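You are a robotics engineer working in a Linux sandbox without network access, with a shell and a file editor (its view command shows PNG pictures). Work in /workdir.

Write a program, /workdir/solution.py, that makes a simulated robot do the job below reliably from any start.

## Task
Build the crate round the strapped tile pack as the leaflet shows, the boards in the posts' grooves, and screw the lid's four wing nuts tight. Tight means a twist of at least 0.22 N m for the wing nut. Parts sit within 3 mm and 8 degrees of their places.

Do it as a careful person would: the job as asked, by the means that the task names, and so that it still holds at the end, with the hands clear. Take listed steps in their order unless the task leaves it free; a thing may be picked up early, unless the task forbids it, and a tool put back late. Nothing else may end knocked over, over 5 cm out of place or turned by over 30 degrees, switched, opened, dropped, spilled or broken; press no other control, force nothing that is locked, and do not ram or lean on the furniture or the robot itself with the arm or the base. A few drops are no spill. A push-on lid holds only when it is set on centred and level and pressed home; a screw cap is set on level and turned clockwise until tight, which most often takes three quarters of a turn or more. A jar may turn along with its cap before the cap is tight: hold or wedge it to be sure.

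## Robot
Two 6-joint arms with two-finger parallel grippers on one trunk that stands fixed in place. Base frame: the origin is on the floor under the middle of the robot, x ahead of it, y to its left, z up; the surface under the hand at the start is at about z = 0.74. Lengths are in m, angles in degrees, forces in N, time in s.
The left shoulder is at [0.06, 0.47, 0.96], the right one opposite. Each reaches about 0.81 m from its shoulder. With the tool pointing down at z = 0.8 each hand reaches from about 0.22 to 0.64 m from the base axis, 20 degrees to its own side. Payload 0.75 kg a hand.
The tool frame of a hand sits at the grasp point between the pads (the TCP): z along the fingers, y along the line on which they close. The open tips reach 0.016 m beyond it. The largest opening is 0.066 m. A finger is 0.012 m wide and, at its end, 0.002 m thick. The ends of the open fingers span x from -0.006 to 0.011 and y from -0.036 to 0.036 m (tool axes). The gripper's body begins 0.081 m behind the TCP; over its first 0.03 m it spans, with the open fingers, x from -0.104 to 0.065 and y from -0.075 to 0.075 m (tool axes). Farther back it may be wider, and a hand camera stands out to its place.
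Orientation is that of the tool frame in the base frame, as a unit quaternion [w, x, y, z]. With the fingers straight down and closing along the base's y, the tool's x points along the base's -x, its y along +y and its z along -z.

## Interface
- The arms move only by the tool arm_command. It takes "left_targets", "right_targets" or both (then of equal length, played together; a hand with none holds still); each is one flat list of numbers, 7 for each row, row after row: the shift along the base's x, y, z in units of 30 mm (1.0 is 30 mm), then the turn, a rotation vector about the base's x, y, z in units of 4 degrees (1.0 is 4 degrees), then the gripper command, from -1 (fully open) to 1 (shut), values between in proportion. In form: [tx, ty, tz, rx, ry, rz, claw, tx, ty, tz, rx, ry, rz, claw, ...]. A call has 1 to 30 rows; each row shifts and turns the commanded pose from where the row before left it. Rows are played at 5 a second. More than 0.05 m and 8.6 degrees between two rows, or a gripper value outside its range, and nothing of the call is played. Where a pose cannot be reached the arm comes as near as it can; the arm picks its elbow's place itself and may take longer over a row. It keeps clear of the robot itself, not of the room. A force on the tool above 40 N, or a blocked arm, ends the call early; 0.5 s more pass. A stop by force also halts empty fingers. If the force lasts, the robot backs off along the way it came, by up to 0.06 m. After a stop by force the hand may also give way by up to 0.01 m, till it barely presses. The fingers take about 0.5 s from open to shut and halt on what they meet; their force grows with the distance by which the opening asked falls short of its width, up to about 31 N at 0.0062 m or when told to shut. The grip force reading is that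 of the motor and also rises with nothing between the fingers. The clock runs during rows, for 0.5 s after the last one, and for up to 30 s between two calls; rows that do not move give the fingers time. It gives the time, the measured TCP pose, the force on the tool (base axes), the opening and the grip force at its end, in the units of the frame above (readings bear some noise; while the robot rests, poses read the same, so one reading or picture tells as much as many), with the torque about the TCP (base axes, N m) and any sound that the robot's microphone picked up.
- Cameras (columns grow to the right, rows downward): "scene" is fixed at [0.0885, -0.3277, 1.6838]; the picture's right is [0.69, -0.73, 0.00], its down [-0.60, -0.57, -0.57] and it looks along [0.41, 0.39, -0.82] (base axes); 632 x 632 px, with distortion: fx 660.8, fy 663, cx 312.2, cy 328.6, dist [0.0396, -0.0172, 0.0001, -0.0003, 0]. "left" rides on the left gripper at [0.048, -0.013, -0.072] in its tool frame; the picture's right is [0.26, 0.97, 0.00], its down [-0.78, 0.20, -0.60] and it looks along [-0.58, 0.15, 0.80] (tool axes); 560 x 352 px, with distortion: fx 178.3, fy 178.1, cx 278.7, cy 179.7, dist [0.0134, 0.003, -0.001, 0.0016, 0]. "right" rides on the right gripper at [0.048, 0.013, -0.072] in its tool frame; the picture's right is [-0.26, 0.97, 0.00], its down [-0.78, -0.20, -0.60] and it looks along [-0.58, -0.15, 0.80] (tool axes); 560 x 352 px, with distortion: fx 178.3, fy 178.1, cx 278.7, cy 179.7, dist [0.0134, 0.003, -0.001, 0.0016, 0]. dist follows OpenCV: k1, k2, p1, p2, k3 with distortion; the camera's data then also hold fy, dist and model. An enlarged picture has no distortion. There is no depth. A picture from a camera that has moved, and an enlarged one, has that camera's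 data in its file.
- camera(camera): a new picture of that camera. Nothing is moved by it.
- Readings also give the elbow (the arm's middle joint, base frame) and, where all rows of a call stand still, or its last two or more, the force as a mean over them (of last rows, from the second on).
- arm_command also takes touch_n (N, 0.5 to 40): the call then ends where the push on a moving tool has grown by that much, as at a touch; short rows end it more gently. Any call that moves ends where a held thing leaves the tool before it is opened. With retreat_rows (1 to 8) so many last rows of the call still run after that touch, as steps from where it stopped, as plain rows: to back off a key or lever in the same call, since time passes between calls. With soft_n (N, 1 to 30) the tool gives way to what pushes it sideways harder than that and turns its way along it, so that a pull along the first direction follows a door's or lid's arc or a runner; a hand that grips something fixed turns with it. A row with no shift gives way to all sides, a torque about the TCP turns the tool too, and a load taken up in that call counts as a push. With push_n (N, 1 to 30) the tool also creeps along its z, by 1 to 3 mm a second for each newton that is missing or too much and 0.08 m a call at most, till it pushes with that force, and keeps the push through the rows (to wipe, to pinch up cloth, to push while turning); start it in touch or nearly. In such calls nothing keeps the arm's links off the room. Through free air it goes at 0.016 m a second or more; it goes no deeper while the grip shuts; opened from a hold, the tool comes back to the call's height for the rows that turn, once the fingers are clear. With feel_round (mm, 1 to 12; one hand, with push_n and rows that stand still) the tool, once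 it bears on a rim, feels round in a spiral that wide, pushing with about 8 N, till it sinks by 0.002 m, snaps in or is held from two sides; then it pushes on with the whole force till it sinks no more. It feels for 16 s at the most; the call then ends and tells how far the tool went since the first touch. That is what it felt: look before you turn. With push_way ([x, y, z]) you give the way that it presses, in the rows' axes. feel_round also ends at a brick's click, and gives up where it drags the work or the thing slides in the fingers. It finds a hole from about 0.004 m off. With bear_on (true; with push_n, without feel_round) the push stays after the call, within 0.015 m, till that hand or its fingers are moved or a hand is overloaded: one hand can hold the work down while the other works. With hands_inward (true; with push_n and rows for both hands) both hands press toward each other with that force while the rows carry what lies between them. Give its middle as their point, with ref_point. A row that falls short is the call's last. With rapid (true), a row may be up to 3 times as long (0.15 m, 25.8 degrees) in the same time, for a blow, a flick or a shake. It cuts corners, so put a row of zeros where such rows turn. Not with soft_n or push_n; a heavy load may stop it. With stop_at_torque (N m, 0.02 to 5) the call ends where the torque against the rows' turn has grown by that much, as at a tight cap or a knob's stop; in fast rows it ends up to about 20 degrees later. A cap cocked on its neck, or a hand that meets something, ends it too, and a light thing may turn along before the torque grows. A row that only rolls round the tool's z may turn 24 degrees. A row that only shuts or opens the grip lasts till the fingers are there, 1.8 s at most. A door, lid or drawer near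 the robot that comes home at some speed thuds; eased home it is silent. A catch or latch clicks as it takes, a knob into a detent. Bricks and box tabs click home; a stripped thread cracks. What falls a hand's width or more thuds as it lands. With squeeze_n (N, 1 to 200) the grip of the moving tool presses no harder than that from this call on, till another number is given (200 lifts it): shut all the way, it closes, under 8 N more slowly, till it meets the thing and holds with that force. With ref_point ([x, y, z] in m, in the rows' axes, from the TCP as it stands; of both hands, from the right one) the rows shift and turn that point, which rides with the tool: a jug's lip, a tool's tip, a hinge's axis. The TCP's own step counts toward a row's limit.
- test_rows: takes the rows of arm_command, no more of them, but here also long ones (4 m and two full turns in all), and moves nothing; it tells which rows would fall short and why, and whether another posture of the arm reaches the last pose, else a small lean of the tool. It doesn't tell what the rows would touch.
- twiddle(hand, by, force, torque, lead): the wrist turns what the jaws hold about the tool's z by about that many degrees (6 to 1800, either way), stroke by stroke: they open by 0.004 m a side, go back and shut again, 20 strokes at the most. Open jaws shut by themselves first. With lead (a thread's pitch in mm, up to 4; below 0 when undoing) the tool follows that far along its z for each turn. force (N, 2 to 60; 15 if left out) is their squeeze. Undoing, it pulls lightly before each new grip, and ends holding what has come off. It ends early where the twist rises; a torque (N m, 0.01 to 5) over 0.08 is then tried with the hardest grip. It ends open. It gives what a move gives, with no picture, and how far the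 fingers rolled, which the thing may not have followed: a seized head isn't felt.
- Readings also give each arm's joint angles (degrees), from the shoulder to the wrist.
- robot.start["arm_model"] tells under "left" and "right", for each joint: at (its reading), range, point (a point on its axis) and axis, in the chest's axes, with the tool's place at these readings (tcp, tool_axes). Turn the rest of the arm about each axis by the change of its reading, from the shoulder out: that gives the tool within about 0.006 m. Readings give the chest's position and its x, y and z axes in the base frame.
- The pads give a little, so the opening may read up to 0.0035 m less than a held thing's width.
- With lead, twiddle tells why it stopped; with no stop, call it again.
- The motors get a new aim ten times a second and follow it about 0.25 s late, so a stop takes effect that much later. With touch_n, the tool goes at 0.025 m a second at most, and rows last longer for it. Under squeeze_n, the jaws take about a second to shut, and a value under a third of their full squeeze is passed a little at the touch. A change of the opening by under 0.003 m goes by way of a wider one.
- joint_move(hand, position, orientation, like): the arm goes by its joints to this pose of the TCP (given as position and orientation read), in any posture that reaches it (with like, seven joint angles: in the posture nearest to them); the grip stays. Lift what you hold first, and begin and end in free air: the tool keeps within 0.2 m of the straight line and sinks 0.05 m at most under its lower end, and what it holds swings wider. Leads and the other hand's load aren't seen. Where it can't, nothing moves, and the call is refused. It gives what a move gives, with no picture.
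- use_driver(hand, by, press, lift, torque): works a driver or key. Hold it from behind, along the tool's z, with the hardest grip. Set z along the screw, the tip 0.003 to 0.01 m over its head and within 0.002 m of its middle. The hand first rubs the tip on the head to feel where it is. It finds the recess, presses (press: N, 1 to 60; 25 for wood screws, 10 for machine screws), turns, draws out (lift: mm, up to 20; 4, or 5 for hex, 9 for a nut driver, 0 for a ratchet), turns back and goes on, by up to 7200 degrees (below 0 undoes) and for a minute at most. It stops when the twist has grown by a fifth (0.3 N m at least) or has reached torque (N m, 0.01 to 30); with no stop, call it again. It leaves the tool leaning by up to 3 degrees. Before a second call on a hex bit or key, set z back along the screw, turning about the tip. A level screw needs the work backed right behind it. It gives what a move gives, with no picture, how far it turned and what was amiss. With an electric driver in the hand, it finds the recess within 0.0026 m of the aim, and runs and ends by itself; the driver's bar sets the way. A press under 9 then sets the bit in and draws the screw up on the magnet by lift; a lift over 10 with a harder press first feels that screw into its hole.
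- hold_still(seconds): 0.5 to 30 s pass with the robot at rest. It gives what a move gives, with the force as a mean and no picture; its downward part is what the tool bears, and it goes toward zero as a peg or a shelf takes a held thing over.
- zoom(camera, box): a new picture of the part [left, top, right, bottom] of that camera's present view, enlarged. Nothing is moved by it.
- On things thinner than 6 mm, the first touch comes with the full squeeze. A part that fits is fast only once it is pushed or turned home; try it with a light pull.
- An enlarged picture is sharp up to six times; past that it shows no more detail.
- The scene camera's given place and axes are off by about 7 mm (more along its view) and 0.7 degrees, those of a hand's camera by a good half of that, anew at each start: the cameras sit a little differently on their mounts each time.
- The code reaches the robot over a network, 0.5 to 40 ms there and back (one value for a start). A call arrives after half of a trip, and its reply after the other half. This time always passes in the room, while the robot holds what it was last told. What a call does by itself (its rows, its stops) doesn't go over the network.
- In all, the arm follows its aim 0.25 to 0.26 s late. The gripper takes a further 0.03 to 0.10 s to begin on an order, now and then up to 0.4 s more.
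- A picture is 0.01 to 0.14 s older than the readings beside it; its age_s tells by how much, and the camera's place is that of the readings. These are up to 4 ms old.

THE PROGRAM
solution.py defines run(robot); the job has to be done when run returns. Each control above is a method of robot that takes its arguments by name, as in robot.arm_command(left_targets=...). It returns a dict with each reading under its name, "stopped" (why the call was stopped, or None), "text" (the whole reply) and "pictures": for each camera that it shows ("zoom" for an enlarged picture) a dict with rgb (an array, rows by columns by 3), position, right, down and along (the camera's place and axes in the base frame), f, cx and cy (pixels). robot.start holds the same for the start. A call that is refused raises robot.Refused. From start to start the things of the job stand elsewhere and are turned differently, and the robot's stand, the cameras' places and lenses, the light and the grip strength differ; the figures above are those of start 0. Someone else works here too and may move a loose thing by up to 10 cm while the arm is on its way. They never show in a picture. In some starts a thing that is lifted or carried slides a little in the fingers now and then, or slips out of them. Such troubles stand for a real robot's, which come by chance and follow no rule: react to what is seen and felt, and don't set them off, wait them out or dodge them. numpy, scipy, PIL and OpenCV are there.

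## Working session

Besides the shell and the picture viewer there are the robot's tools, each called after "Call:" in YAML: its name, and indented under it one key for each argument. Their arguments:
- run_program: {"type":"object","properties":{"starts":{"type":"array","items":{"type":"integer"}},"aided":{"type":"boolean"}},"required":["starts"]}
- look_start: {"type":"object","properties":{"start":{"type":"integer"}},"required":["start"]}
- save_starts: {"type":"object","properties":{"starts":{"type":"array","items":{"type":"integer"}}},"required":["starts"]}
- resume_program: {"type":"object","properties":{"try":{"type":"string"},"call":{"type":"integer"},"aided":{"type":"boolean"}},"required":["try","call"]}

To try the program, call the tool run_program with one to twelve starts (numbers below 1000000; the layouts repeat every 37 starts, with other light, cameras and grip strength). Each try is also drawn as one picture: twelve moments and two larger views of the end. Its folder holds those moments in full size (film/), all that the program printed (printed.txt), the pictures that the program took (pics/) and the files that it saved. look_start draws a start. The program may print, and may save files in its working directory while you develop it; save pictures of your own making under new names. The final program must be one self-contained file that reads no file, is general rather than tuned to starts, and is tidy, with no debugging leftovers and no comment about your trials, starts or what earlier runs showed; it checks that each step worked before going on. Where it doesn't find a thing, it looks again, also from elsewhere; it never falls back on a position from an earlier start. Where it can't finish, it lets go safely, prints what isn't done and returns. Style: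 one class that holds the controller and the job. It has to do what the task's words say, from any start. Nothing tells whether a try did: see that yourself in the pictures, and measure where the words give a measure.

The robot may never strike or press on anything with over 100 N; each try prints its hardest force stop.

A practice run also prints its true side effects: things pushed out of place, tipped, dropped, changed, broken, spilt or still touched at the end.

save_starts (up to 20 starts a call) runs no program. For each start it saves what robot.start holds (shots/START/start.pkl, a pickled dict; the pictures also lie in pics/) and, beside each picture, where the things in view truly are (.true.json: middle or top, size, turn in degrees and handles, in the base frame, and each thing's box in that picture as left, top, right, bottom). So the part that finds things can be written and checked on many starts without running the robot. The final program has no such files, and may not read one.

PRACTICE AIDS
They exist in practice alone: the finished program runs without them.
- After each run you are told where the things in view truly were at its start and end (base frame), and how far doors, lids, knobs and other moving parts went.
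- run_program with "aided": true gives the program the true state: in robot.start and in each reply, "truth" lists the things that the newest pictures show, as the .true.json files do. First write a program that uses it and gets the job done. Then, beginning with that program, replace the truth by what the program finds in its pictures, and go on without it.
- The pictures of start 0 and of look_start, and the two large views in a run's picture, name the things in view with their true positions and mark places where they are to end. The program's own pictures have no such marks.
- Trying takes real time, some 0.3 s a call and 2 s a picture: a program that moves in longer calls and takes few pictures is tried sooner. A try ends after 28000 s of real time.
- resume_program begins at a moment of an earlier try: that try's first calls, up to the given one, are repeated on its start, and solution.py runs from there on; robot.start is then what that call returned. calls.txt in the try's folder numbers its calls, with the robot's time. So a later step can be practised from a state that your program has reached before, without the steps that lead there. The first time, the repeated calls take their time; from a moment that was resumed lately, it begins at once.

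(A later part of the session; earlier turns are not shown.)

```bash
cd /workdir/src; cat g_handle.py
```

```text
    # ------------------------------------------------------------ choosing how to hold a part

    def effort(self, arm, hold, T, above, gap, heights, fall=0.0):
        """How awkward it is to have a part in that hold at T and so far above, and how far short of T the hand has to stop."""
        q = self.reach(arm, T @ hold.G)
        top = None if q is None else self.reach(arm, raised(T @ hold.G, above))
        if top is None or np.abs(top - q).max() > 50 * DEG:
            return np.inf, 0.0
        short = max(0.0, rise_to_clear(heights, arm_points(arm.stand, q, gap)))
        stretch = stretch_cost(min(q[2], top[2]))
        if hold.heavy:
            stretch += max(0.0, 70 * DEG - joints_for(arm.stand, raised(T @ hold.G, 0.13))[2]) / (8 * DEG)
        return np.inf if short > fall else hold.cost + short / 0.02 + stretch + (q[3] / (70 * DEG)) ** 2, short

    def take_effort(self, arm, hold, T, heights):
        return self.effort(arm, hold, T, 0.045, hold.opening, heights)[0]

    def ways_to_take(self, part, heights):
        """The arms and holds in which a part can be taken up, the easiest first."""
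        holds, alone = HOLDS[part.kind], height_map([part, *self.fixtures], ROOMY)
        if all(self.take_effort(arm, hold, part.T, alone) > 4 for arm, hold in itertools.product(self.arms, holds)):
            holds = holds + [aslant(hold, side * angle) for hold in holds for side in (-1, 1) for angle in (4, 8, 13, 19, 26)]
        return easiest_first(Record(arm=arm, hold=hold, cost=self.take_effort(arm, hold, part.T, heights))
                             for arm, hold in itertools.product(self.arms, holds))

    def ways_to_seat(self, seats):
        """The arms and holds in which a part can be brought into one of the seats, the easiest first."""
        heights, ways = height_map(self.things(), TIGHT), []
        for seat, arm in itertools.product(seats, self.arms):
            for S, hold in itertools.product(seat.poses, HOLDS[seat.kind]):
                T = self.base.T @ S
                if seat.kind != "nut" or (hold.tilt == 0 and hold.width > 0.03 and joints_for(arm.stand, T @ hold.G)[5] < -115 * DEG):
                    cost, short = self.effort(arm, hold, T, seat.mouth - S[2, 3] + seat.hover, hold.width + RELEASE, heights, seat.fall)
                    ways.append(Record(arm=arm, hold=hold, seat=seat, S=S, cost=cost, short=short))
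        return easiest_first(ways)

    def direct_plan(self, parts, puts):
        """A part and a way to seat it that go well together, or None. Parts that stand near the crate are taken first."""
        heights, plans = height_map(self.things(), ROOMY), []
        for part in parts:
            distance = min(np.linalg.norm((part.T - self.base.T)[:2, 3]), 0.25)
            plans += [Record(part=part, take=take, put=put, cost=take.cost + put.cost + 10 * distance)
                      for take in self.ways_to_take(part, heights) for put in puts
                      if take.arm is put.arm and (take.hold.square or take.hold) is put.hold]
        return next(iter(easiest_first(plans)), None)

    def free_spots(self, part, things):
        """Poses in which a part could stand, on the table or on the seated lid, and costs that prefer the roomy and near ones."""
        yaws = np.arange(0, 360, 30) * DEG
        places = np.array(list(itertools.product(np.arange(self.front, 0.64, 0.025), np.arange(-0.45, 0.5, 0.025), yaws)))
        rooms = looked_up(room_map(things, self.front), spread_on_table(places, footprint(part.shape))).min(1)
        spots = [(on_table(*place), 0.04 / room + 2 * np.linalg.norm(place[:2] - self.base.T[:2, 3]))
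                 for place, room in zip(places, rooms) if room > 0.012]
        if any(other.kind == "lid" for other in self.seated):
            spots += [(self.base.T @ pose(spot, turn_z(yaw)), 2.0) for spot in LID_SPOTS for yaw in yaws]
        return map(np.array, zip(*spots))

    def relay_plan(self, part, takes, puts=(), taken=(), limit=np.inf):
        """One of the ways to take a part, and a free spot from which one of the puts can be made; or None."""
        things = [*self.things(part), *taken]
        heights, best, (spots, costs) = height_map(things, ROOMY), Record(cost=limit), self.free_spots(part, things)
        puts = easiest_first({(put.arm.hand, id(put.hold)): put for put in puts[::-1]}.values())[:16]
        sides = [(ways, least_costs(ways, spots)) for ways in (puts, takes) if ways]
        bounds = costs + sum(least.min(1) for _, least in sides)
        for k in itertools.takewhile(lambda k: bounds[k] < best.cost, np.argsort(bounds)):
            cost = bounds[k]
            for ways, least in sides:
                rest, cost, take = cost - least[k].min(), np.inf, None
                for i in itertools.takewhile(lambda i: rest + least[k, i] < min(cost, best.cost), np.argsort(least[k])):
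                    way = ways[i]
                    total = rest + way.cost + self.take_effort(way.arm, way.hold.square or way.hold, spots[k], heights)
                    cost, take = (total, way) if total < cost else (cost, take)
            if cost < best.cost:
                best = Record(cost=cost, part=part, take=take, T=spots[k])
        return best if best.cost < limit else None

    def easiest_relay(self, parts, puts=(), taken=(), limit=np.inf):
        """A plan to stand one of the parts elsewhere on the table, or None."""
        heights = height_map(self.things(), ROOMY)
        options = [(part, self.ways_to_take(part, heights)) for part in parts]
        options = sorted((option for option in options if option[1]), key=lambda option: option[1][0].cost)
        return next(filter(None, (self.relay_plan(part, takes, puts, taken, limit) for part, takes in options)), None)

    # ------------------------------------------------------------ taking up and setting down

    def refit(self, arm, part):
        """Corrects the pose of a thing on the table from the hand's picture; forgets a loose part that is no longer there."""
        kind, others = KINDS[part.kind], self.things(part)
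        view = self.snap(arm, apply(part.T, part.shape.corners), 0.015, 3)
        fit = closest_fit(view, kind, round_about(part.T, 5 * MM), others, (5, 2.5, 1.2, 0.6))
        self.trace("refit", view, part, fit, others)
        least = kind.least * (0.4 if fit.weakest > 0.08 else 0.8)
        if fit.score < least or fit.count < 0.1 * len(part.shape.points) or apart(fit.T, part.T)[1] > 30 * DEG:
            self.lose(part, "the %s is not where it was" % part.kind)
        part.T = levelled(fit.T @ pose(UP * part.shape.high[2]), fit.T[2, 3] - TABLE)

    def lose(self, part, why):
        self.loose, self.seated, self.lost = without(self.loose, part), without(self.seated, part), part
        raise RuntimeError(why)

    def hover(self, arm, part, hold, **options):
        arm.claw = claw_for(hold.opening)
        self.travel(arm, raised(part.T @ hold.G, clearing(part, hold) + 0.014), **options)

    def grasp(self, arm, part, hold):
        """Comes down on a part and closes the fingers on it; returns its pose in the tool's axes."""
        depth = clearing(part, hold)
        for _ in range(3):
            self.refit(arm, part)
            miss = apply(inverse(raised(part.T @ hold.G, depth)) @ self.tool(arm), PAD) - PAD
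            if np.linalg.norm(miss) < 3 * MM:
                break
            self.come_over(arm, raised(part.T @ hold.G, depth), [PAD], 1.2 * MM)
        self.slide(arm, part.T @ hold.G, 0.006)
        self.trace("grasp", apply(inverse(part.T @ hold.G) @ self.tool(arm), PAD) - PAD)
        grip = inverse(self.tool(arm)) @ part.T
        if hold.square:
            self.set_gap(arm, 0, squeeze_n=200 if hold.heavy else 6)
            self.trace("shut", arm.gap)
            self.slide(arm, raised(self.tool(arm), 0.022), 0.004)
        self.set_gap(arm, 0, squeeze_n=200)
        self.trace("shut", arm.gap)
        if not gripping(arm, hold):
            self.set_gap(arm, hold.opening)
            self.lose(part, "the fingers did not close on the %s" % part.kind)
        return centred(grip, hold.square or hold)

    def pick(self, arm, part, hold):
        """Takes a loose part up."""
        self.hover(arm, part, hold)
        arm.grip = self.grasp(arm, part, hold)
        arm.held, arm.hold = part, hold.square or hold
        self.slide(arm, raised(self.tool(arm), 0.03), 0.006)
        self.check_grip(arm)
        self.insist_on_grip(arm)

    def load(self, arm):
        """The held part as a thing to be fitted: it may have slid between the pads, but stays square to them."""
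        part, T = arm.held, self.tool(arm) @ centred(arm.grip, arm.hold)
        if not gripping(arm, arm.hold):
            arm.held, part.T = None, T
            self.lose(part, "the %s has slipped out of the fingers" % part.kind)
        across = np.abs(arm.hold.G[:3, 1])
        return Record(shape=part.shape, T=T, spread=np.r_[(2 - 1.7 * across) * MM, (0.15 + 2 * across) * DEG])

    def check_grip(self, arm):
        """Makes sure that the hand still has its part and finds how far that has sunk or swung; returns the picture."""
        thing, pads = self.load(arm), self.tool(arm) @ pose(PAD)
        view = self.snap(arm, apply(thing.T, thing.shape.corners), 0.015, 3)
        starts = [raised(pads @ pose(R=turn_y(swing * DEG)) @ inverse(pads) @ thing.T, -sink * MM)
                  for sink in (0, 6, 12, 18) for swing in (0, -7, 7, -14, 14)]
        fit = best_fit([view], thing.shape, starts, thing.spread, (4, 2, 1, 0.5))
        self.trace("grip", view, arm, fit)
        if fit.score > 0.3 and fit.count > 60:
            arm.grip = inverse(self.tool(arm)) @ fit.T
        return view

    @staticmethod
    def insist_on_grip(arm):
        """Gives up a grip in which the part has swung far, been pushed up or sunk to the fingertips."""
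        meant, held_at = apply(arm.hold.G, PAD)[2], apply(inverse(arm.grip), PAD)[2]
        highest = (meant + arm.held.shape.high[2]) / 2 + 4 * MM
        if apart(arm.grip, inverse(arm.hold.G))[1] > 12 * DEG or not meant / 2 < held_at < highest:
            raise RuntimeError("the %s has slid in the fingers" % arm.held.kind)

    def set_down(self, arm, T):
        """Stands the held part on the table."""
        part = arm.held
        self.travel(arm, raised(T @ inverse(arm.grip), 0.03))
        self.check_grip(arm)
        goal = T @ standing_hold(arm)
        self.come_over(arm, raised(goal, 0.007), apply(arm.grip, FEET[part.kind]), 1.5 * MM)
        self.slide(arm, raised(goal, -0.002), 0.003)
        part.T = levelled(self.tool(arm) @ arm.grip, T[2, 3] - TABLE)
        self.let_go(arm, arm.hold.opening)
        self.slide(arm, raised(self.tool(arm), clearing(part, arm.hold) + 0.008), 0.008)
        self.refit(arm, part)

    def let_go(self, arm, gap):
        self.set_gap(arm, gap)
        arm.held = None

    def relay(self, plan):
        """Stands a part elsewhere on the table, and returns it."""
        if plan is None:
            raise RuntimeError("there is no way to bring the next part into reach")
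        self.trace("relay", plan)
        self.pick(plan.take.arm, plan.part, plan.take.hold)
        self.set_down(plan.take.arm, plan.T)
        return plan.part

    def make_room(self, parts, taken=()):
        """Stands other parts aside until the fingers can get at one of the given ones."""
        for count, part in itertools.product(range(4), parts):
            near = sorted(without(self.loose, part), key=lambda other: apart(other.T, part.T)[0])[:count]
            if self.ways_to_take(part, height_map(self.things(*near), ROOMY)):
                while near:
                    near = without(near, self.relay(self.easiest_relay(near, taken=[*taken, Record(shape=CRATE, T=part.T)])))
                return

    # ------------------------------------------------------------ bringing a part into its seat

    def watching_pose(self, put, goals):
        """Where the free hand's camera sees a seat from the side, between its open fingers, clear of the other arm at its goals."""
        arm, heights, lid = put.arm.other, height_map(self.things(), WIDE), put.seat.kind == "lid"
        target, busy = apply(self.base.T, [*put.S[:2, 3], put.seat.mouth - 0.02 * lid]), swept_balls(put.arm, goals)
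        points = apply(inverse(put.hold.G), KINDS[put.seat.kind].shape.corners * [0.7, 0.7, 0.1])
        places = []
        for distance, rise, swing in itertools.product((0.27, 0.33, 0.4)[lid:], (20, 28, 38, 48), range(55, 150, 15)):
            way = turn_z(swing * DEG * arm.side)[:, 0] * np.cos(rise * DEG) + UP * np.sin(rise * DEG)
            eye = target + distance * way
            goal = self.viewpoint(arm, eye, target, off_axis=26 * DEG, aside=7 * DEG * arm.side)
            q = self.reach(arm, goal)
            if (q is not None and q[2] > BENT and room_between(arm_balls(arm.stand, q), busy) > 0.04
                    and rise_to_clear(heights, arm_points(arm.stand, q, 0.066)) < -0.01):
                hidden = blocked(points, apply(inverse(goals[0]), eye), gripper_shape(round(put.hold.width / MM)).solids, 0).mean()
                places.append(Record(goal=goal, cost=3 * hidden + 5 * distance + abs(rise - 26) / 20 + abs(swing - 100) / 90
                                     + abs(way @ goals[0][:3, 0])))
        if not places:
            raise RuntimeError("the %s arm finds no place to watch from" % arm.hand)
        return easiest_first(places)[0].goal

    def attend(self, put, high, low):
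        """Takes the working arm to the high pose over a seat, and the other one to where it watches the way down to the low one."""
        self.rise(put.arm)
        turns = range(8 if put.seat.kind == "nut" else 1)
        watcher, goal = put.arm.other, self.watching_pose(put, [high] + [low @ pose(R=turn_z(k * np.pi / 4)) for k in turns])
        watcher.claw = -1.0
        self.travel(watcher, goal)
        self.travel(put.arm, high)
        if self.parked(watcher):
            self.travel(watcher, goal, other_yields=False)

    @staticmethod
    def crate_shape(parts):
        """The base with the given seated parts on it."""
        return joined([Record(shape=BASE, T=pose()), *(Record(shape=part.shape, T=part.seat) for part in parts)])

    def neighbours(self, kind, S):
        """The seated parts whose play matters for a seat: the two posts beside a board, or the lid under a nut."""
        return [part for part in self.seated
                if part.kind == "lid" or ("board" in kind and part.kind == "post" and np.hypot(*(part.seat - S)[:2, 3]) < 0.08)]

    def measure(self, put, part, spread=None):
        """Fits the crate and a part to both hands' pictures. The part is held, or else within the spread of its seat.

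        Returns the part's fit and the pose of its seat; that of a board is taken from the grooves of the posts.
        """
        arm, S, near, start = put.arm, put.S, without(self.neighbours(part.kind, put.S), part), levelled(self.base.T)
        views = [self.check_grip(arm) if arm.held else self.snap(arm, apply(start @ S, part.shape.corners), 0.015, 3)]
        thing = self.load(arm) if arm.held else Record(shape=part.shape, T=start @ part.seat, spread=spread)
        opening = apply(start @ raised(S, put.seat.mouth - S[2, 3]), part.shape.corners * [1, 1, 0])
        whole, own = apply(start, BASE.corners), np.vstack([apply(thing.T, part.shape.corners), opening])
        views += [self.snap(arm.other, whole, 0.01, 6, CAMERA_DOUBT), self.snap(arm.other, own, 0.012, 6, CAMERA_DOUBT)]
        if part.kind == "lid":
            tips = sorted(apply(start, BASE.rods[:, [0, 1, 3]]), key=lambda tip: np.linalg.norm(tip - views[1].camera[:3, 3]))
            views += [self.snap(arm.other, [tip], 0.03, 6, CAMERA_DOUBT) for tip in tips[:2]]
        else:
            views.append(self.snap(arm, whole, 0.0, 3))
        nut = part.kind == "nut"
        frame = [] if nut else [other for other in without(self.seated, *near, part) if other.kind == "post"]
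        rest, others = without(self.seated, part, *near, *frame), self.fixtures + without(self.loose, part)
        rough = best_fit(views, joined(built_on(pose(), near)) if nut else self.crate_shape(frame + near), round_about(start, 4 * MM)[::2],
                         spread_of(4, 1 + nut, 0.3, 2), (5, 2.5, 1), [thing, *others, *built_on(start, rest)], 0.44)
        if nut:
            anchor = Record(shape=rod_end_shape(*S[:2, 3] / MM), T=rough.T, spread=spread_of(0.8, 0.25, 0.02, 0.02))
        else:
            anchor = Record(shape=self.crate_shape(frame), T=levelled(rough.T @ pose(UP * put.seat.mouth)), spread=spread_of(3, 1, 0.3, 2))
        thing.T = thing.T if arm.held else anchor.T @ part.seat
        things = [anchor, thing, *built_on(anchor.T, near)]
        base, fit, *sides = fit_things(views, things, (4, 2, 1, 0.6, 0.4), others + built_on(anchor.T, rest))
        self.trace("measure", [base, fit, *sides], things, others + built_on(anchor.T, rest), views, arm)
        if max(rough.score, 0 if nut else base.score) < 0.25:
            self.lose(self.base, "the crate is not where it was")
        self.base.T, goal = levelled(base.T @ pose(UP * put.seat.mouth)), base.T @ S
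        if len(sides) == 2:
            along = goal[:3, 0]
            first, second = sorted(sides, key=lambda side: side.T[:3, 3] @ along)
            ends = [apply(inverse(goal) @ side.T, np.r_[0.011 * np.round(side.T[:3, :2].T @ along * way), 0.104])
                    for side, way in ((first, 1), (second, -1))]
            x, y, _ = ends[1] - ends[0]
            goal = goal @ pose(np.mean(ends, axis=0) * [1, 1, 0], turn_z(np.arctan2(y, x)))
        return fit, goal

    def jiggle(self, arm, T, radius, twist, descent=0.0):
        """Presses the held part down to the pose T while it circles and twists a little, to find its way in."""
        shares = np.arange(1, 41) / 40
        circling = [T @ pose(radius * min(0.3 + share, 1) * turn_z(10 * np.pi * share)[:, 0] + UP * descent * max(1 - 1.25 * share, 0),
                             turn_z(twist * np.sin(7 * np.pi * share))) for share in shares]
        self.follow((arm, [joints_for(arm.stand, P @ inverse(arm.grip)) for P in [*circling, T]]), learn=0)

    def approach(self, put):
        """Brings the held part high over its seat, where the other hand watches it."""
        T = self.base.T @ put.S @ inverse(put.arm.grip)
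        self.attend(put, raised(T, put.seat.mouth - put.S[2, 3] + put.seat.hover), raised(T, put.short))

    def errors_at_mouth(self, put):
        """How far the held part's feet are from the mouth of its seat, and the pose of the seat."""
        fit, goal = self.measure(put, put.arm.held)
        put.arm.grip, feet = inverse(self.tool(put.arm)) @ fit.T, FEET[put.seat.kind]
        errors = apply(inverse(raised(goal, put.seat.mouth - put.S[2, 3])) @ fit.T, feet) - feet
        self.trace("align", errors)
        return Record(aside=np.hypot(*errors.T[:2]).max(), low=errors[:, 2].min(), high=errors[:, 2].max(),
                      inside=errors[:, 2].max() < -put.seat.bite and np.abs(errors[:, :2]).max() < 3.5 * MM), goal

    def enter(self, put):
        """Lines the held part up with its seat and lets it down until it is guided; returns the pose of the seat."""
        arm, entry, presses, target = put.arm, put.seat.mouth - put.S[2, 3], 0, None
        for attempt in range(18):
            errors, goal = self.errors_at_mouth(put)
            if errors.inside:
                return goal
            if errors.low < MM:
                self.slide(arm, raised(self.tool(arm), 0.008 - errors.low), 0.004)
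            self.insist_on_grip(arm)
            if not (MM < errors.low and errors.high < 8 * MM and errors.aside < put.seat.play * (1 + attempt / 8)):
                seen = raised(goal, entry + 0.005) @ inverse(arm.grip)
                target = between(target, seen, 0.6) if attempt > 1 and target is not None and errors.aside < 3 * MM else seen
                self.come_over(arm, target, apply(arm.grip, FEET[put.seat.kind]), 0.55 * put.seat.play, 7)
                continue
            if presses:
                self.jiggle(arm, raised(goal, entry - 0.006), (1.2 + 0.3 * presses) * MM, 0.6 * DEG, 0.008)
            else:
                self.slide(arm, raised(goal, entry - 0.006) @ inverse(arm.grip), 0.003)
            presses, target = presses + 1, None
        raise RuntimeError("the %s does not go in" % put.seat.kind)

    def let_down(self, put, goal):
        """Lowers the held part, which is guided already, into its seat, lets go and checks that it sits there."""
        arm, part, entry = put.arm, put.arm.held, put.seat.mouth - put.S[2, 3]
        end = raised(goal, put.short - 1.5 * MM)
        height = (self.tool(arm) @ arm.grip - end)[2, 3]
        for stop in np.linspace(height, 0, int(height / 0.04) + 2)[1:]:
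            left = self.slide(arm, raised(end, stop) @ inverse(arm.grip), 0.006, 0.5 * (stop > 0))
            for radius in (1.0, 1.5, 2.0):
                self.trace("down", (self.tool(arm) @ arm.grip - raised(end, stop))[:3, 3])
                if left < (8 if stop else 4.5) * MM:
                    break
                self.jiggle(arm, raised(end, stop - MM), radius * MM, (3 if part.kind == "post" else 1) * DEG, left + 4 * MM)
                left = (self.tool(arm) @ arm.grip - end)[2, 3] - stop
            if left > 8 * MM:
                self.slide(arm, raised(goal, entry + 0.01) @ inverse(arm.grip), 0.006)
                raise RuntimeError("the %s sticks on its way down" % part.kind)
        self.let_go(arm, arm.hold.width + RELEASE)
        part.T = goal
        self.slide(arm, raised(self.tool(arm), max(entry * ("board" in part.kind), clearing(part, arm.hold) + 0.008)), 0.008)
        self.count_seated(part, put)
        if not self.sits(put, part, spread_of(1, 2, 1, 1)):
            self.lose(part, "the %s does not sit in its place" % part.kind)
        part.place = put.seat

    def sits(self, put, part, spread):
        """Whether the pictures show a part that has been let go in its seat."""
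        fit, goal = self.measure(put, part, spread)
        self.trace("seated", fit, goal)
        top = part.shape.high * UP
        return fit.score > 0.2 and np.abs(apply(fit.T, top) - apply(goal, top)).max() < 4 * MM

    def count_seated(self, part, put):
        part.seat, part.place = put.S, None
        self.loose = without(self.loose, part)
        self.seated.append(part)
```

```bash
cd /workdir/src; cat h_job.py
```

```text
    # ------------------------------------------------------------ the wing nuts

    def start_nut(self, put):
        """Turns the held nut, which is pressed on its rod, into the thread, and checks that before it is let go."""
        arm, part, angle = put.arm, put.arm.held, STROKE[1] - put.arm.read[5]
        self.roll(arm, angle, 12 * DEG)
        if not self.errors_at_mouth(put)[0].inside:
            self.roll(arm, -angle, 12 * DEG)
            raise RuntimeError("the nut has not taken the thread")
        self.let_go(arm, arm.hold.opening)
        self.count_seated(part, put)
        self.slack = Record(part=part, put=put, strokes=0, tight=False)

    def over_nut(self, put, wrist):
        """The upright tool pose, with the wrist at that angle, that has the fingertips beside the wings and clear of the lid."""
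        T = pointing(apply(self.base.T, put.S[:3, 3] + 0.024 * UP), 0, 0)
        return T @ pose(R=turn_z(wrist + put.arm.offsets[5] - joints_for(put.arm.stand, T)[5]))

    def set_spanner(self, put):
        """Turns the open jaws back and closes them half way, so that they stand beside the nut's wings like a spanner."""
        arm = put.arm
        for wrist in STROKE[0] + np.array([0, 70]) * DEG:
            self.set_gap(arm, put.hold.opening)
            if not arm.aim_known:
                self.renew_aim(arm)
            self.roll(arm, wrist - arm.read[5], 22 * DEG)
            self.come_over(arm, self.over_nut(put, wrist), tolerance=1.5 * MM, tries=4)
            self.set_gap(arm, SPANNER)
            if arm.gap < SPANNER + 4 * MM:
                return

    def hold_crate(self, put):
        """Presses on the lid with the free hand's fingertips, if there is room, so that the crate does not turn with the nut."""
        arm, heights, places = put.arm.other, height_map(self.things(), (8, 5)), []
        busy = swept_balls(put.arm, [self.over_nut(put, wrist) for wrist in np.linspace(*STROKE, 8)])
        for spot, heading, tilt in itertools.product(apply(self.base.T, PRESS_SPOTS), range(0, 360, 15), (35, 50, 62)):
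            goal = pointing(spot, heading * DEG, tilt * DEG) @ pose(-FINGERTIP)
            q = self.reach(arm, raised(goal, 0.04)) is not None and self.reach(arm, goal)
            if np.ndim(q) and q[2] > BENT:
                room, points = room_between(arm_balls(arm.stand, q), busy), arm_points(arm.stand, q, 0)
                if room > 0.025 and rise_to_clear(heights, points[np.linalg.norm(points - spot, axis=1) > 0.03]) < 0:
                    places.append(Record(goal=goal, cost=stretch_cost(q[2]) + 0.1 / room + (q[3] / (70 * DEG)) ** 2 + tilt / 40))
        places = sorted(easiest_first(places)[:24:4], key=lambda place: not self.route(arm, joints_for(arm.stand, raised(place.goal, 0.04))))
        for place in places[:4]:
            with contextlib.suppress(RuntimeError):
                arm.claw = claw_for(4 * MM)
                self.travel(arm, raised(place.goal, 0.04), other_yields=False)
                self.come_over(arm, raised(place.goal, 0.008), tolerance=3 * MM, tries=2)
                self.slide(arm, raised(place.goal, -0.006), 0.003)
                self.press_down(arm, 0.006)
                return self.trace("hold", arm, place)

    def run_down(self, nut):
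        """Turns a nut, stroke by stroke and slowly toward the end, until the twist is well over what is asked."""
        put, arm, idle = nut.put, nut.put.arm, []
        for _ in range(18):
            self.set_spanner(put)
            nut.strokes += 1
            step, torque = (16 * DEG, 0.2) if nut.strokes <= QUICK_STROKES else (3.7 * DEG, 0.14)
            stopped = self.roll(arm, STROKE[1] - arm.read[5], step, stop_at_torque=torque)
            self.trace("stroke", arm, put, stopped)
            free, twists = np.median(idle) if idle else 0.07, []
            if not stopped and arm.twist < free + 0.2:
                idle.append(arm.twist)
                continue
            self.send([(arm, [self.aim_for(arm, joints_for(arm.stand, self.over_nut(put, arm.read[5])), 0)])])
            while len(twists) < 16 and arm.read[5] < 162 * DEG:
                self.roll(arm, 1.8 * DEG, DEG)
                self.trace("stroke", arm, put, None)
                twists.append(arm.twist - free)
                if twists[-1] > TWIST or (np.array(twists) > TWIST - 0.05).sum() > 3:
                    return self.trace("tight", arm.twist, free)
            if len(twists) > 8 and np.median(twists[-8:]) > 0.15:
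                return self.trace("tight", "plateau", free)
        raise RuntimeError("the nut does not get tight")

    def tighten(self, nut):
        """Tightens a nut that has taken the thread, and checks that it is down on the lid."""
        put, arm, spread = nut.put, nut.put.arm, spread_of(1, 3, 0.5, 12)
        if nut.strokes or apart(self.tool(arm), self.over_nut(put, 0))[0] > 0.025:
            arm.claw = claw_for(put.hold.opening)
            self.attend(put, *(raised(self.over_nut(put, STROKE[0]), height) for height in (0.035, 0)))
            self.measure(put, nut.part, spread)
        if not nut.tight:
            self.hold_crate(put)
            self.run_down(nut)
            nut.part.seat = pose(put.S[:3, 3], turn_z(yaw_of(inverse(self.base.T) @ self.tool(arm)) + WING_LAG))
            nut.tight = True
            self.set_gap(arm, put.hold.opening)
            self.slide(arm, raised(self.tool(arm), 0.035), 0.008)
            self.attend(put, self.tool(arm), self.tool(arm))
        nut.tight = self.sits(put, nut.part, spread)
        if not nut.tight:
            raise RuntimeError("the nut is not down on the lid")
        nut.part.place, self.slack = put.seat, None

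    # ------------------------------------------------------------ sliding the base into reach

    def ways_to_station(self):
        """Paths along the table that end with all rods of the base in reach from straight above, the best first."""
        start = np.array([*self.base.T[:2, 3], yaw_of(self.base.T)])
        steps = np.stack(np.meshgrid(np.arange(-36, 7), np.arange(-26, 27), np.arange(-20, 21), indexing="ij"), axis=-1)
        places, first = (start + steps * [0.01, 0.01, 5 * DEG]).reshape(-1, 3), np.flatnonzero(~steps.any(-1))[0]
        small = [part for part in self.loose if part.kind in ("post", "nut")]
        room = room_map(without(self.things(self.base), *small), 0)
        rim = np.array([point for point in footprint(BASE) if (np.abs(point) > BASE.high[:2] - MM).any()])
        rooms = np.concatenate([looked_up(room, spread_on_table(some, rim)).min(1) for some in np.array_split(places, 20)])
        overhang = self.front - spread_on_table(places, BASE.corners)[..., 0].min(1)
        allowed = (rooms > min(0.006, rooms[first] - MM)) & (overhang < max(0.022, overhang[first] + MM))
        tolls = np.where(allowed, 0.03 + 1e-5 / (rooms + MM) ** 2, np.inf)
        costs, before = cheapest_paths(tolls.reshape(steps.shape[:3]), first)
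        shoulders = np.array([arm.stand[:2, 3] for arm in self.arms])
        rods = np.linalg.norm(spread_on_table(places, BASE.rods)[:, :, None] - shoulders, axis=3).min(2).max(1)
        middle = np.linalg.norm(places[:, None, :2] - shoulders, axis=2).max(1)
        costs += np.maximum(rods - 0.5, 0) ** 2 * 500 + np.maximum(rods - 0.535, 0) ** 2 * 4000
        costs += np.maximum(middle - 0.56, 0) * 15 + 0.04 / (rooms + 0.01)
        costs += np.maximum(overhang, 0) * 20 + np.abs(places[:, 2] - start[2]) * 0.5 + np.where(rods < 0.564, 0, np.inf)
        costs[first] -= 1.5
        ways = []
        for last in np.argsort(costs)[:300]:
            cells = [last]
            while before[cells[0]] >= 0:
                cells.insert(0, before[cells[0]])
            swept = spread_on_table(places[cells[1:]], rim)
            hits = [part for part in small if np.linalg.norm(swept - part.T[:2, 3], axis=2).min(initial=1) < 0.036]
            ways.append(Record(cost=costs[last] + 0.5 * len(hits), path=[on_table(*place) for place in places[cells]], hits=hits))
        return easiest_first(ways)

    def pinches_for(self, path):
        """For each arm a hold on a rod of the base, and the joint angles with which it follows the path; or None.

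        Where the tools cannot turn as far as the base does, the rods turn between the fingers.
        """
        heights, own_heights = height_map(self.things(), ROOMY), height_map([self.base], ROOMY)
        holds = [way for arm in self.arms for way in easiest_first(
            Record(arm=arm, hold=hold, cost=self.take_effort(arm, hold, path[0], heights)) for hold in ROD_HOLDS)]
        for lag in (0, 0.5, 1):
            ways = {arm.hand: [] for arm in self.arms}
            for way in holds:
                rod, stand = pose([*way.hold.corner, 0]), way.arm.stand
                poses = [T @ rod @ pose(R=turn_z(lag * yaw_of(inverse(T) @ path[0]))) @ inverse(rod) @ way.hold.G for T in path]
                way.joints = [joints_for(stand, T) for T in poses]
                if (all(map(within_reach, way.joints)) and self.reach(way.arm, raised(poses[-1], 0.04)) is not None
                        and all(rise_to_clear(own_heights, apply(path[0] @ inverse(T), arm_points(stand, q, way.hold.opening))) < 0
                                for T, q in zip(path[::-3], way.joints[::-3]))):
                    way.balls = [arm_balls(stand, q) for q in way.joints[:1] + way.joints[::-3]]
                    ways[way.arm.hand].append(way)
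            for left, right in sorted(itertools.product(*ways.values()), key=lambda pair: pair[0].cost + pair[1].cost):
                if left.hold.corner != right.hold.corner and all(room_between(a, b) > 0.02 for a, b in zip(left.balls, right.balls)):
                    return left, right
        return None

    def slide_base(self, path, pinches):
        """Takes the base by two of its rods and slides it along the path."""
        for k, way in enumerate(pinches):
            self.hover(way.arm, self.base, way.hold, other_yields=k == 0)
        for way in pinches:
            self.grasp(way.arm, self.base, way.hold)
        self.follow(*((way.arm, way.joints[1:]) for way in pinches), learn=0)
        self.base.T = path[-1]
        for way in pinches:
            self.set_gap(way.arm, way.hold.opening)
        for way in pinches:
            self.slide(way.arm, raised(self.tool(way.arm), 0.04), 0.008)
        self.refit(pinches[0].arm, self.base)

    def bring_base(self):
        """Slides the base to where the hands can work on all of it, and first stands aside what it would hit or hem in."""
        for way in self.ways_to_station()[::10]:
            pinches = len(way.path) > 1 and self.pinches_for(way.path)
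            if pinches is not None:
                break
        else:
            raise RuntimeError("there is no way to bring the base into reach")
        self.trace("station", way, pinches)
        crate = Record(shape=CRATE, T=way.path[-1])
        taken = [crate, *(Record(shape=BASE, T=T) for T in way.path)]
        later = [part for part in without(self.loose, *way.hits) if part.kind not in ("pack", "post")]
        parts = way.hits + [part for part in later if not self.ways_to_take(part, height_map([part, crate, *self.fixtures], ROOMY))]
        while parts:
            self.make_room(parts, taken)
            parts = without(parts, self.relay(self.easiest_relay(parts, taken=taken)))
        if pinches:
            self.slide_base(way.path, pinches)

    # ------------------------------------------------------------ the job

    def free_seats(self, seats):
        return without(seats, *(part.place for part in self.seated))

    def within_grasp(self, parts, puts):
        """A plan to take one of the parts straight to a seat; first stands one elsewhere if that makes it much easier."""
        for _ in range(3):
            plan = self.direct_plan(parts, puts)
            detour = self.easiest_relay(parts, puts, limit=plan.take.cost + plan.put.cost - 0.5 if plan else np.inf)
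            if plan and not detour:
                return plan
            leaning = [Record(arm=puts[0].arm, hold=hold, cost=hold.cost) for hold in HOLDS[parts[0].kind] if hold.tilt in (30, 60)]
            parts = [self.relay(detour or self.easiest_relay(parts, leaning))]
        raise RuntimeError("the %s is out of reach" % parts[0].kind)

    def fill_seat(self, seats):
        """Puts one part into one of the seats."""
        if not self.slack:
            seats = [seat for seat in seats if seat.kind == seats[0].kind]
            parts = [part for part in self.loose if part.kind == seats[0].kind]
            self.make_room(parts)
            puts = self.ways_to_seat(seats)
            if not puts:
                raise RuntimeError("no %s can be brought to its place" % seats[0].kind)
            plan = self.within_grasp(parts, puts)
            self.trace("plan", plan)
            self.pick(plan.take.arm, plan.part, plan.take.hold)
            self.approach(plan.put)
            goal = self.enter(plan.put)
            if plan.part.kind != "nut":
                return self.let_down(plan.put, goal)
            self.start_nut(plan.put)
        return self.tighten(self.slack)

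    def prepare(self):
        self.scan_for_base()
        self.learn_arms()

    def empty_hands(self):
        """Stands what a hand holds on the table, and opens fingers that are shut on nothing."""
        for arm in self.arms:
            if arm.held:
                self.rise(arm)
                hold = Record(**{**vars(arm.hold), "G": raised(standing_hold(arm), 0.008)})
                plan = self.relay_plan(arm.held, [Record(arm=arm, hold=hold, cost=0)])
                if plan is None:
                    raise RuntimeError("there is no room to put the %s down" % arm.held.kind)
                self.set_down(arm, plan.T)
            elif arm.claw == 1:
                self.set_gap(arm, arm.gap + 0.02)

    def persist(self, step):
        """Takes a step. Where it goes wrong, empties the hands, looks for what is lost, and takes it anew."""
        for _ in range(5):
            try:
                if self.lost is self.base:
                    self.find_crate()
                self.empty_hands()
                if self.lost:
                    self.search()
                return step()
            except (RuntimeError, ValueError, self.robot.Refused) as error:
                self.trace("trouble", error)
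                trouble = error
        raise RuntimeError(trouble)

    def stand_clear(self):
        for arm in self.arms:
            self.park(arm)

    def build(self):
        """Does the whole job, or else stops safely and tells what is not done."""
        try:
            for step in (self.prepare, self.survey, self.find_front, self.bring_base):
                self.persist(step)
            for _, seats in STEPS:
                while self.free_seats(seats):
                    self.persist(lambda: self.fill_seat(self.free_seats(seats)))
        except RuntimeError as error:
            print("Not done: %s, because %s." % (", ".join(name for name, seats in STEPS if self.free_seats(seats)), error))
        self.lost = None
        try:
            self.persist(self.stand_clear)
        except RuntimeError as error:
            print("The hands are not parked, because %s." % error)


def run(robot):
    CrateBuilder(robot).build()
```

```bash
cd /workdir/src; cat d_room.py
```

```text
# ---------------------------------------------------------------- room to move, holds and seats

MAP_CORNER, MAP_SIZE = np.array([0.0, -0.9]), (1100, 1800)
TIGHT, ROOMY, WIDE = (2, 1.5), (4, 2), (16, 18)
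HAND_BALLS = np.array([(0, -30, -20), (0, 30, -20), (0, -50, -85), (0, 50, -85), (40, 0, -85), (-85, 0, -118),
                       (-10, 0, -130), (-10, 0, -190)]) * MM
PAD, FINGERTIP = np.array([2, 0, 8]) * MM, np.array([8, 0, 16]) * MM
RELEASE = 7 * MM
STROKE = np.array([-75, 145]) * DEG
TWIST = 0.31
SPANNER, WING_LAG = 21.5 * MM, 49 * DEG
QUICK_STROKES = 9
CAMERA_DOUBT = spread_of(2, 2, 0.4, 0.4)


def height_map(things, margins):
    """The height of what stands on each square millimetre of the table, grown sideways and upward by the margins."""
    heights, pieces = np.full(MAP_SIZE, TABLE, np.float32), []
    for thing in things:
        pieces += [(apply(thing.T, box_corners(box[:3], box[3:])), margins[0]) for box in thing.shape.solids]
        pieces += [(apply(thing.T, [(x, y, z1)] * 2), margins[0] + r / MM) for x, y, _, z1, r in thing.shape.rods]
    for corners, margin in sorted(pieces, key=lambda piece: piece[0][:, 2].max()):
        hull = cv2.convexHull(np.round((corners[:, :2] - MAP_CORNER) / MM).astype(np.int32)[:, ::-1].copy())
        cv2.fillConvexPoly(heights, hull, float(corners[:, 2].max()))
        cv2.polylines(heights, [hull], True, float(corners[:, 2].max()), int(2 * margin))
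    return heights + margins[1] * MM


def room_map(things, front):
    """How far each square millimetre of the table is from the things and from the line x = front."""
    free = height_map(things, (1, 0)) < TABLE + MM
    free[:int((front - MAP_CORNER[0]) / MM)] = False
    return cv2.distanceTransform(free.astype(np.uint8), cv2.DIST_L2, 5) * MM


def looked_up(chart, points):
    cells = np.clip(np.round((points[..., :2] - MAP_CORNER) / MM).astype(int), 0, np.array(MAP_SIZE) - 1)
    return chart[cells[..., 0], cells[..., 1]]


def rise_to_clear(heights, points):
    """How far the points have to rise to be above the map; less than zero where they are."""
    return float((looked_up(heights, points) - points[:, 2]).max())


def spread_on_table(places, points):
    """Where points lie that ride on things at the given places (x, y, yaw)."""
    x, y, yaw = np.moveaxis(places, -1, 0)[..., None]
    c, s = np.cos(yaw), np.sin(yaw)
    return np.stack([x + c * points[:, 0] - s * points[:, 1], y + s * points[:, 0] + c * points[:, 1]], axis=-1)


def footprint(shape, spacing=0.016):
    """Points all over the patch of table that a shape covers."""
    return np.array(list(itertools.product(*(np.linspace(low, high, int((high - low) / spacing) + 2)
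                                             for low, high in zip(shape.low[:2], shape.high[:2])))))


def cheapest_paths(tolls, start):
    """Costs from the start to all cells of a grid with a toll for each cell, and the cell before each on the way."""
    cells, links = np.arange(tolls.size).reshape(tolls.shape), []
    for step in list(itertools.product((-1, 0, 1), repeat=tolls.ndim))[:3 ** tolls.ndim // 2]:
        a, b = (cells[tuple(slice(max(way * d, 0), n + min(way * d, 0)) for d, n in zip(step, tolls.shape))].ravel() for way in (1, -1))
        costs = (tolls.flat[a] + tolls.flat[b]) / 2 * np.linalg.norm(step)
        links.append(np.array([costs, a, b])[:, costs < np.inf])
    costs, a, b = np.hstack(links)
    graph = coo_matrix((costs, (a.astype(int), b.astype(int))), (tolls.size,) * 2)
    return csgraph.dijkstra(graph, directed=False, indices=start, return_predecessors=True)


def without(things, *left_out):
    return [thing for thing in things if not any(thing is other for other in left_out)]


def built_on(T, parts):
    """Seated parts as things, for a base that has the pose T."""
    return [Record(shape=part.shape, T=T @ part.seat, spread=spread_of(2, 1, 0.5, 2)) for part in parts]


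def arm_points(stand, q, gap, load=None):
    """Points on the gripper, on the underside of the forearm, and on a load that is given in the tool's axes."""
    T, elbow, wrist, axes = arm_chain(stand, q)
    forearm = np.linspace(wrist, elbow, 12)[:, None] + np.outer([-0.03, 0, 0.03], axes[1]) - 0.04 * UP
    points = gripper_shape(round(gap / MM)).points
    return np.vstack([apply(T, points if load is None else np.vstack([points, load])), forearm.reshape(-1, 3)])


def arm_balls(stand, q):
    """Middles of balls, 4 cm in radius, that cover an arm from the elbow on."""
    T, elbow, wrist, _ = arm_chain(stand, q)
    return np.vstack([apply(T, HAND_BALLS), np.linspace(wrist, elbow, 6)])


def swept_balls(arm, goals):
    return np.vstack([arm_balls(arm.stand, joints_for(arm.stand, goal)) for goal in goals])


def room_between(balls, others):
    return np.linalg.norm(balls[:, None] - others, axis=2).min() - 0.08


def make_holds(places, headings, width, opening, heavy=False):
    """Ways to hold a part: the tool's pose in the part's axes, leaning about the line on which the fingers close."""
    return [Record(G=pointing(np.array(place) * MM, heading * DEG, tilt * DEG) @ pose(-PAD), width=width * MM,
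                   opening=opening * MM, tilt=tilt, heavy=heavy, square=None,
                   cost=abs(tilt) / 30 + (tilt / 45) ** 2 + (abs(place[0]) + place[2] - places[0][2]) / 25 + 0.3 * (tilt < 0))
            for place in places for heading in headings for tilt in range(-60, 61, 10)]


def aslant(hold, angle):
    """A hold that leans sideways by some degrees, for a part that is too far for the square one."""
    G = raised(hold.G @ pose(PAD, rotation([angle * DEG, 0, 0])) @ pose(-PAD), min(abs(angle) * 0.3, 4) * MM)
    return Record(G=G, width=hold.width, opening=hold.opening + abs(angle) * 0.35 * MM, tilt=hold.tilt, heavy=hold.heavy,
                  square=hold, cost=hold.cost + abs(angle) / 4)


HOLDS = {
    "pack": make_holds([(0, 0, 82)], (0, 180), 23.5, 42, heavy=True),
    "post": make_holds([(0, 0, 72), (0, 0, 87)], (0, 90, 180, 270), 30, 46),
    "long board": make_holds([(x, 0, 41) for x in (-40, -20, 0, 20, 40)], (0, 180), 8, 24),
    "short board": make_holds([(x, 0, 41) for x in (-24, -12, 0, 12, 24)], (0, 180), 8, 24),
    "lid": make_holds([(0, 0, 22)], (0, 180), 21.6, 40),
    "nut": (make_holds([(0, -1, 13)], [90], 38, 52) + make_holds([(0, 1, 13)], [270], 38, 52)
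            + make_holds([(-15.5, 0, 16.5), (15.5, 0, 16.5)], (0, 180), 4.2, 26)),
}
CORNERS = [(-75, -55), (75, -55), (75, 55), (-75, 55)]
LID_SPOTS = np.array([(0, 45, 140), (0, -45, 140), (66, 0, 140), (-66, 0, 140)]) * MM
PRESS_SPOTS = np.array([*itertools.product((-45, 0, 45), (-62, 62), [140]), *itertools.product((-82, 82), (-22, 22), [140])]) * MM
ROD_HOLDS = [Record(G=pointing(np.array([*corner, 130]) * MM, heading * DEG, tilt * DEG) @ pose(-PAD), width=7.4 * MM,
                    opening=28 * MM, heavy=False, square=None, cost=tilt / 60, corner=(corner[0] * MM, corner[1] * MM))
             for corner in CORNERS for heading in range(0, 360, 20) for tilt in range(0, 61, 15)]


FEET = {name: np.array(points) * MM for name, points in {
    "pack": [(-49, 0, 0), (49, 0, 0)], "post": [(0, 0, 0)], "long board": [(-64, 0, 0), (64, 0, 0)],
    "short board": [(-44, 0, 0), (44, 0, 0)], "lid": [(-75, -55, 0), (75, -55, 0), (75, 55, 0), (-75, 55, 0)], "nut": [(0, 0, 0)]}.items()}


def easiest_first(ways):
    return sorted((way for way in ways if way.cost < np.inf), key=lambda way: way.cost)


def stretch_cost(elbow):
    """How awkward an arm is whose elbow is bent no more than that."""
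    return np.maximum(0.0, 55 - elbow / DEG) / 15 + (np.maximum(0.0, 44 - elbow / DEG) / 4) ** 2


def least_costs(ways, poses):
    """For each pose of a part and each way of holding it, a cost that it cannot be cheaper than."""
    costs = []
    for way in ways:
        wrist = (way.hold.square or way.hold).G @ [0, 0, -HAND_LENGTH, 1]
        spans = np.linalg.norm((poses @ wrist)[:, :3] + 0.045 * UP - way.arm.stand[:3, 3], axis=1)
        elbows = ARM_BEND + np.arccos(np.clip((spans ** 2 - UPPER_ARM ** 2 - FOREARM ** 2) / (2 * UPPER_ARM * FOREARM), -1, 1))
        costs.append(way.cost + (way.hold.square or way.hold).cost + np.where(elbows > JOINT_LOW[2], stretch_cost(elbows), np.inf))
    return np.array(costs).T


def clearing(part, hold):
    """How far above a hold the tool has its fingertips well clear of the part's top."""
    return apply(part.T, part.shape.corners)[:, 2].max() - apply(part.T @ hold.G, PAD)[2] + 0.017


def gripping(arm, hold):
    return arm.gap > 1.2 * MM and abs(arm.gap - hold.width + MM) < 3.5 * MM


def burdened(arm):
    return arm.held is not None and arm.hold.heavy


def standing_hold(arm):
    """The tool's pose in the axes of its part, raised where the fingertips would reach below the part's foot."""
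    G = inverse(arm.grip)
    return raised(G, max(0, 3 * MM - apply(G, gripper_shape(round(arm.gap / MM)).points)[:, 2].min()))


def centred(grip, hold):
    """A part's pose in the tool's axes, once the closing fingers have squared it up between them."""
    normal = grip[:3, :3] @ hold.G[:3, 1]
    squared = pose(PAD) @ pose(R=rotation(np.cross(normal, [0, 1, 0]))) @ pose(-PAD) @ grip
    return pose([0, -apply(squared, hold.G[:3, 3])[1], 0]) @ squared


def make_seat(kind, place, yaws, mouth, play, hover=18, fall=0, bite=2.5):
    """A part's place in the crate, in mm.

    mouth is the height at which the part begins to be guided, bite how far below that it surely is, play how far off it
    may come to the mouth, and fall how far it may slide down by itself.
    """
    return Record(kind=kind, poses=[pose(np.array(place) * MM, turn_z(yaw * DEG)) for yaw in yaws],
                  mouth=mouth * MM, play=play * MM, hover=hover * MM, fall=fall * MM, bite=bite * MM)


STEPS = [
    ("the tile pack", [make_seat("pack", (0, 0, 28), (0, 180), 44, 1.3)]),
    ("the posts", [make_seat("post", (*corner, 28), [90 * k], 151, 0.9) for k, corner in enumerate(CORNERS)]),
    *((name, [make_seat("short board", (x, 0, z), (90, 270), 132, 1.0, 30, 55) for x in (-75, 75)]
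       + [make_seat("long board", (0, y, z), (0, 180), 132, 1.0, 30, 55) for y in (-55, 55)])
      for name, z in (("the lower boards", 28), ("the upper boards", 80))),
    ("the lid", [make_seat("lid", (0, 0, 132), (0, 180), 151, 1.0)]),
    ("the wing nuts", [make_seat("nut", (*corner, 140), range(0, 360, 15), 151, 0.8, bite=1.3) for corner in CORNERS]),
]
```

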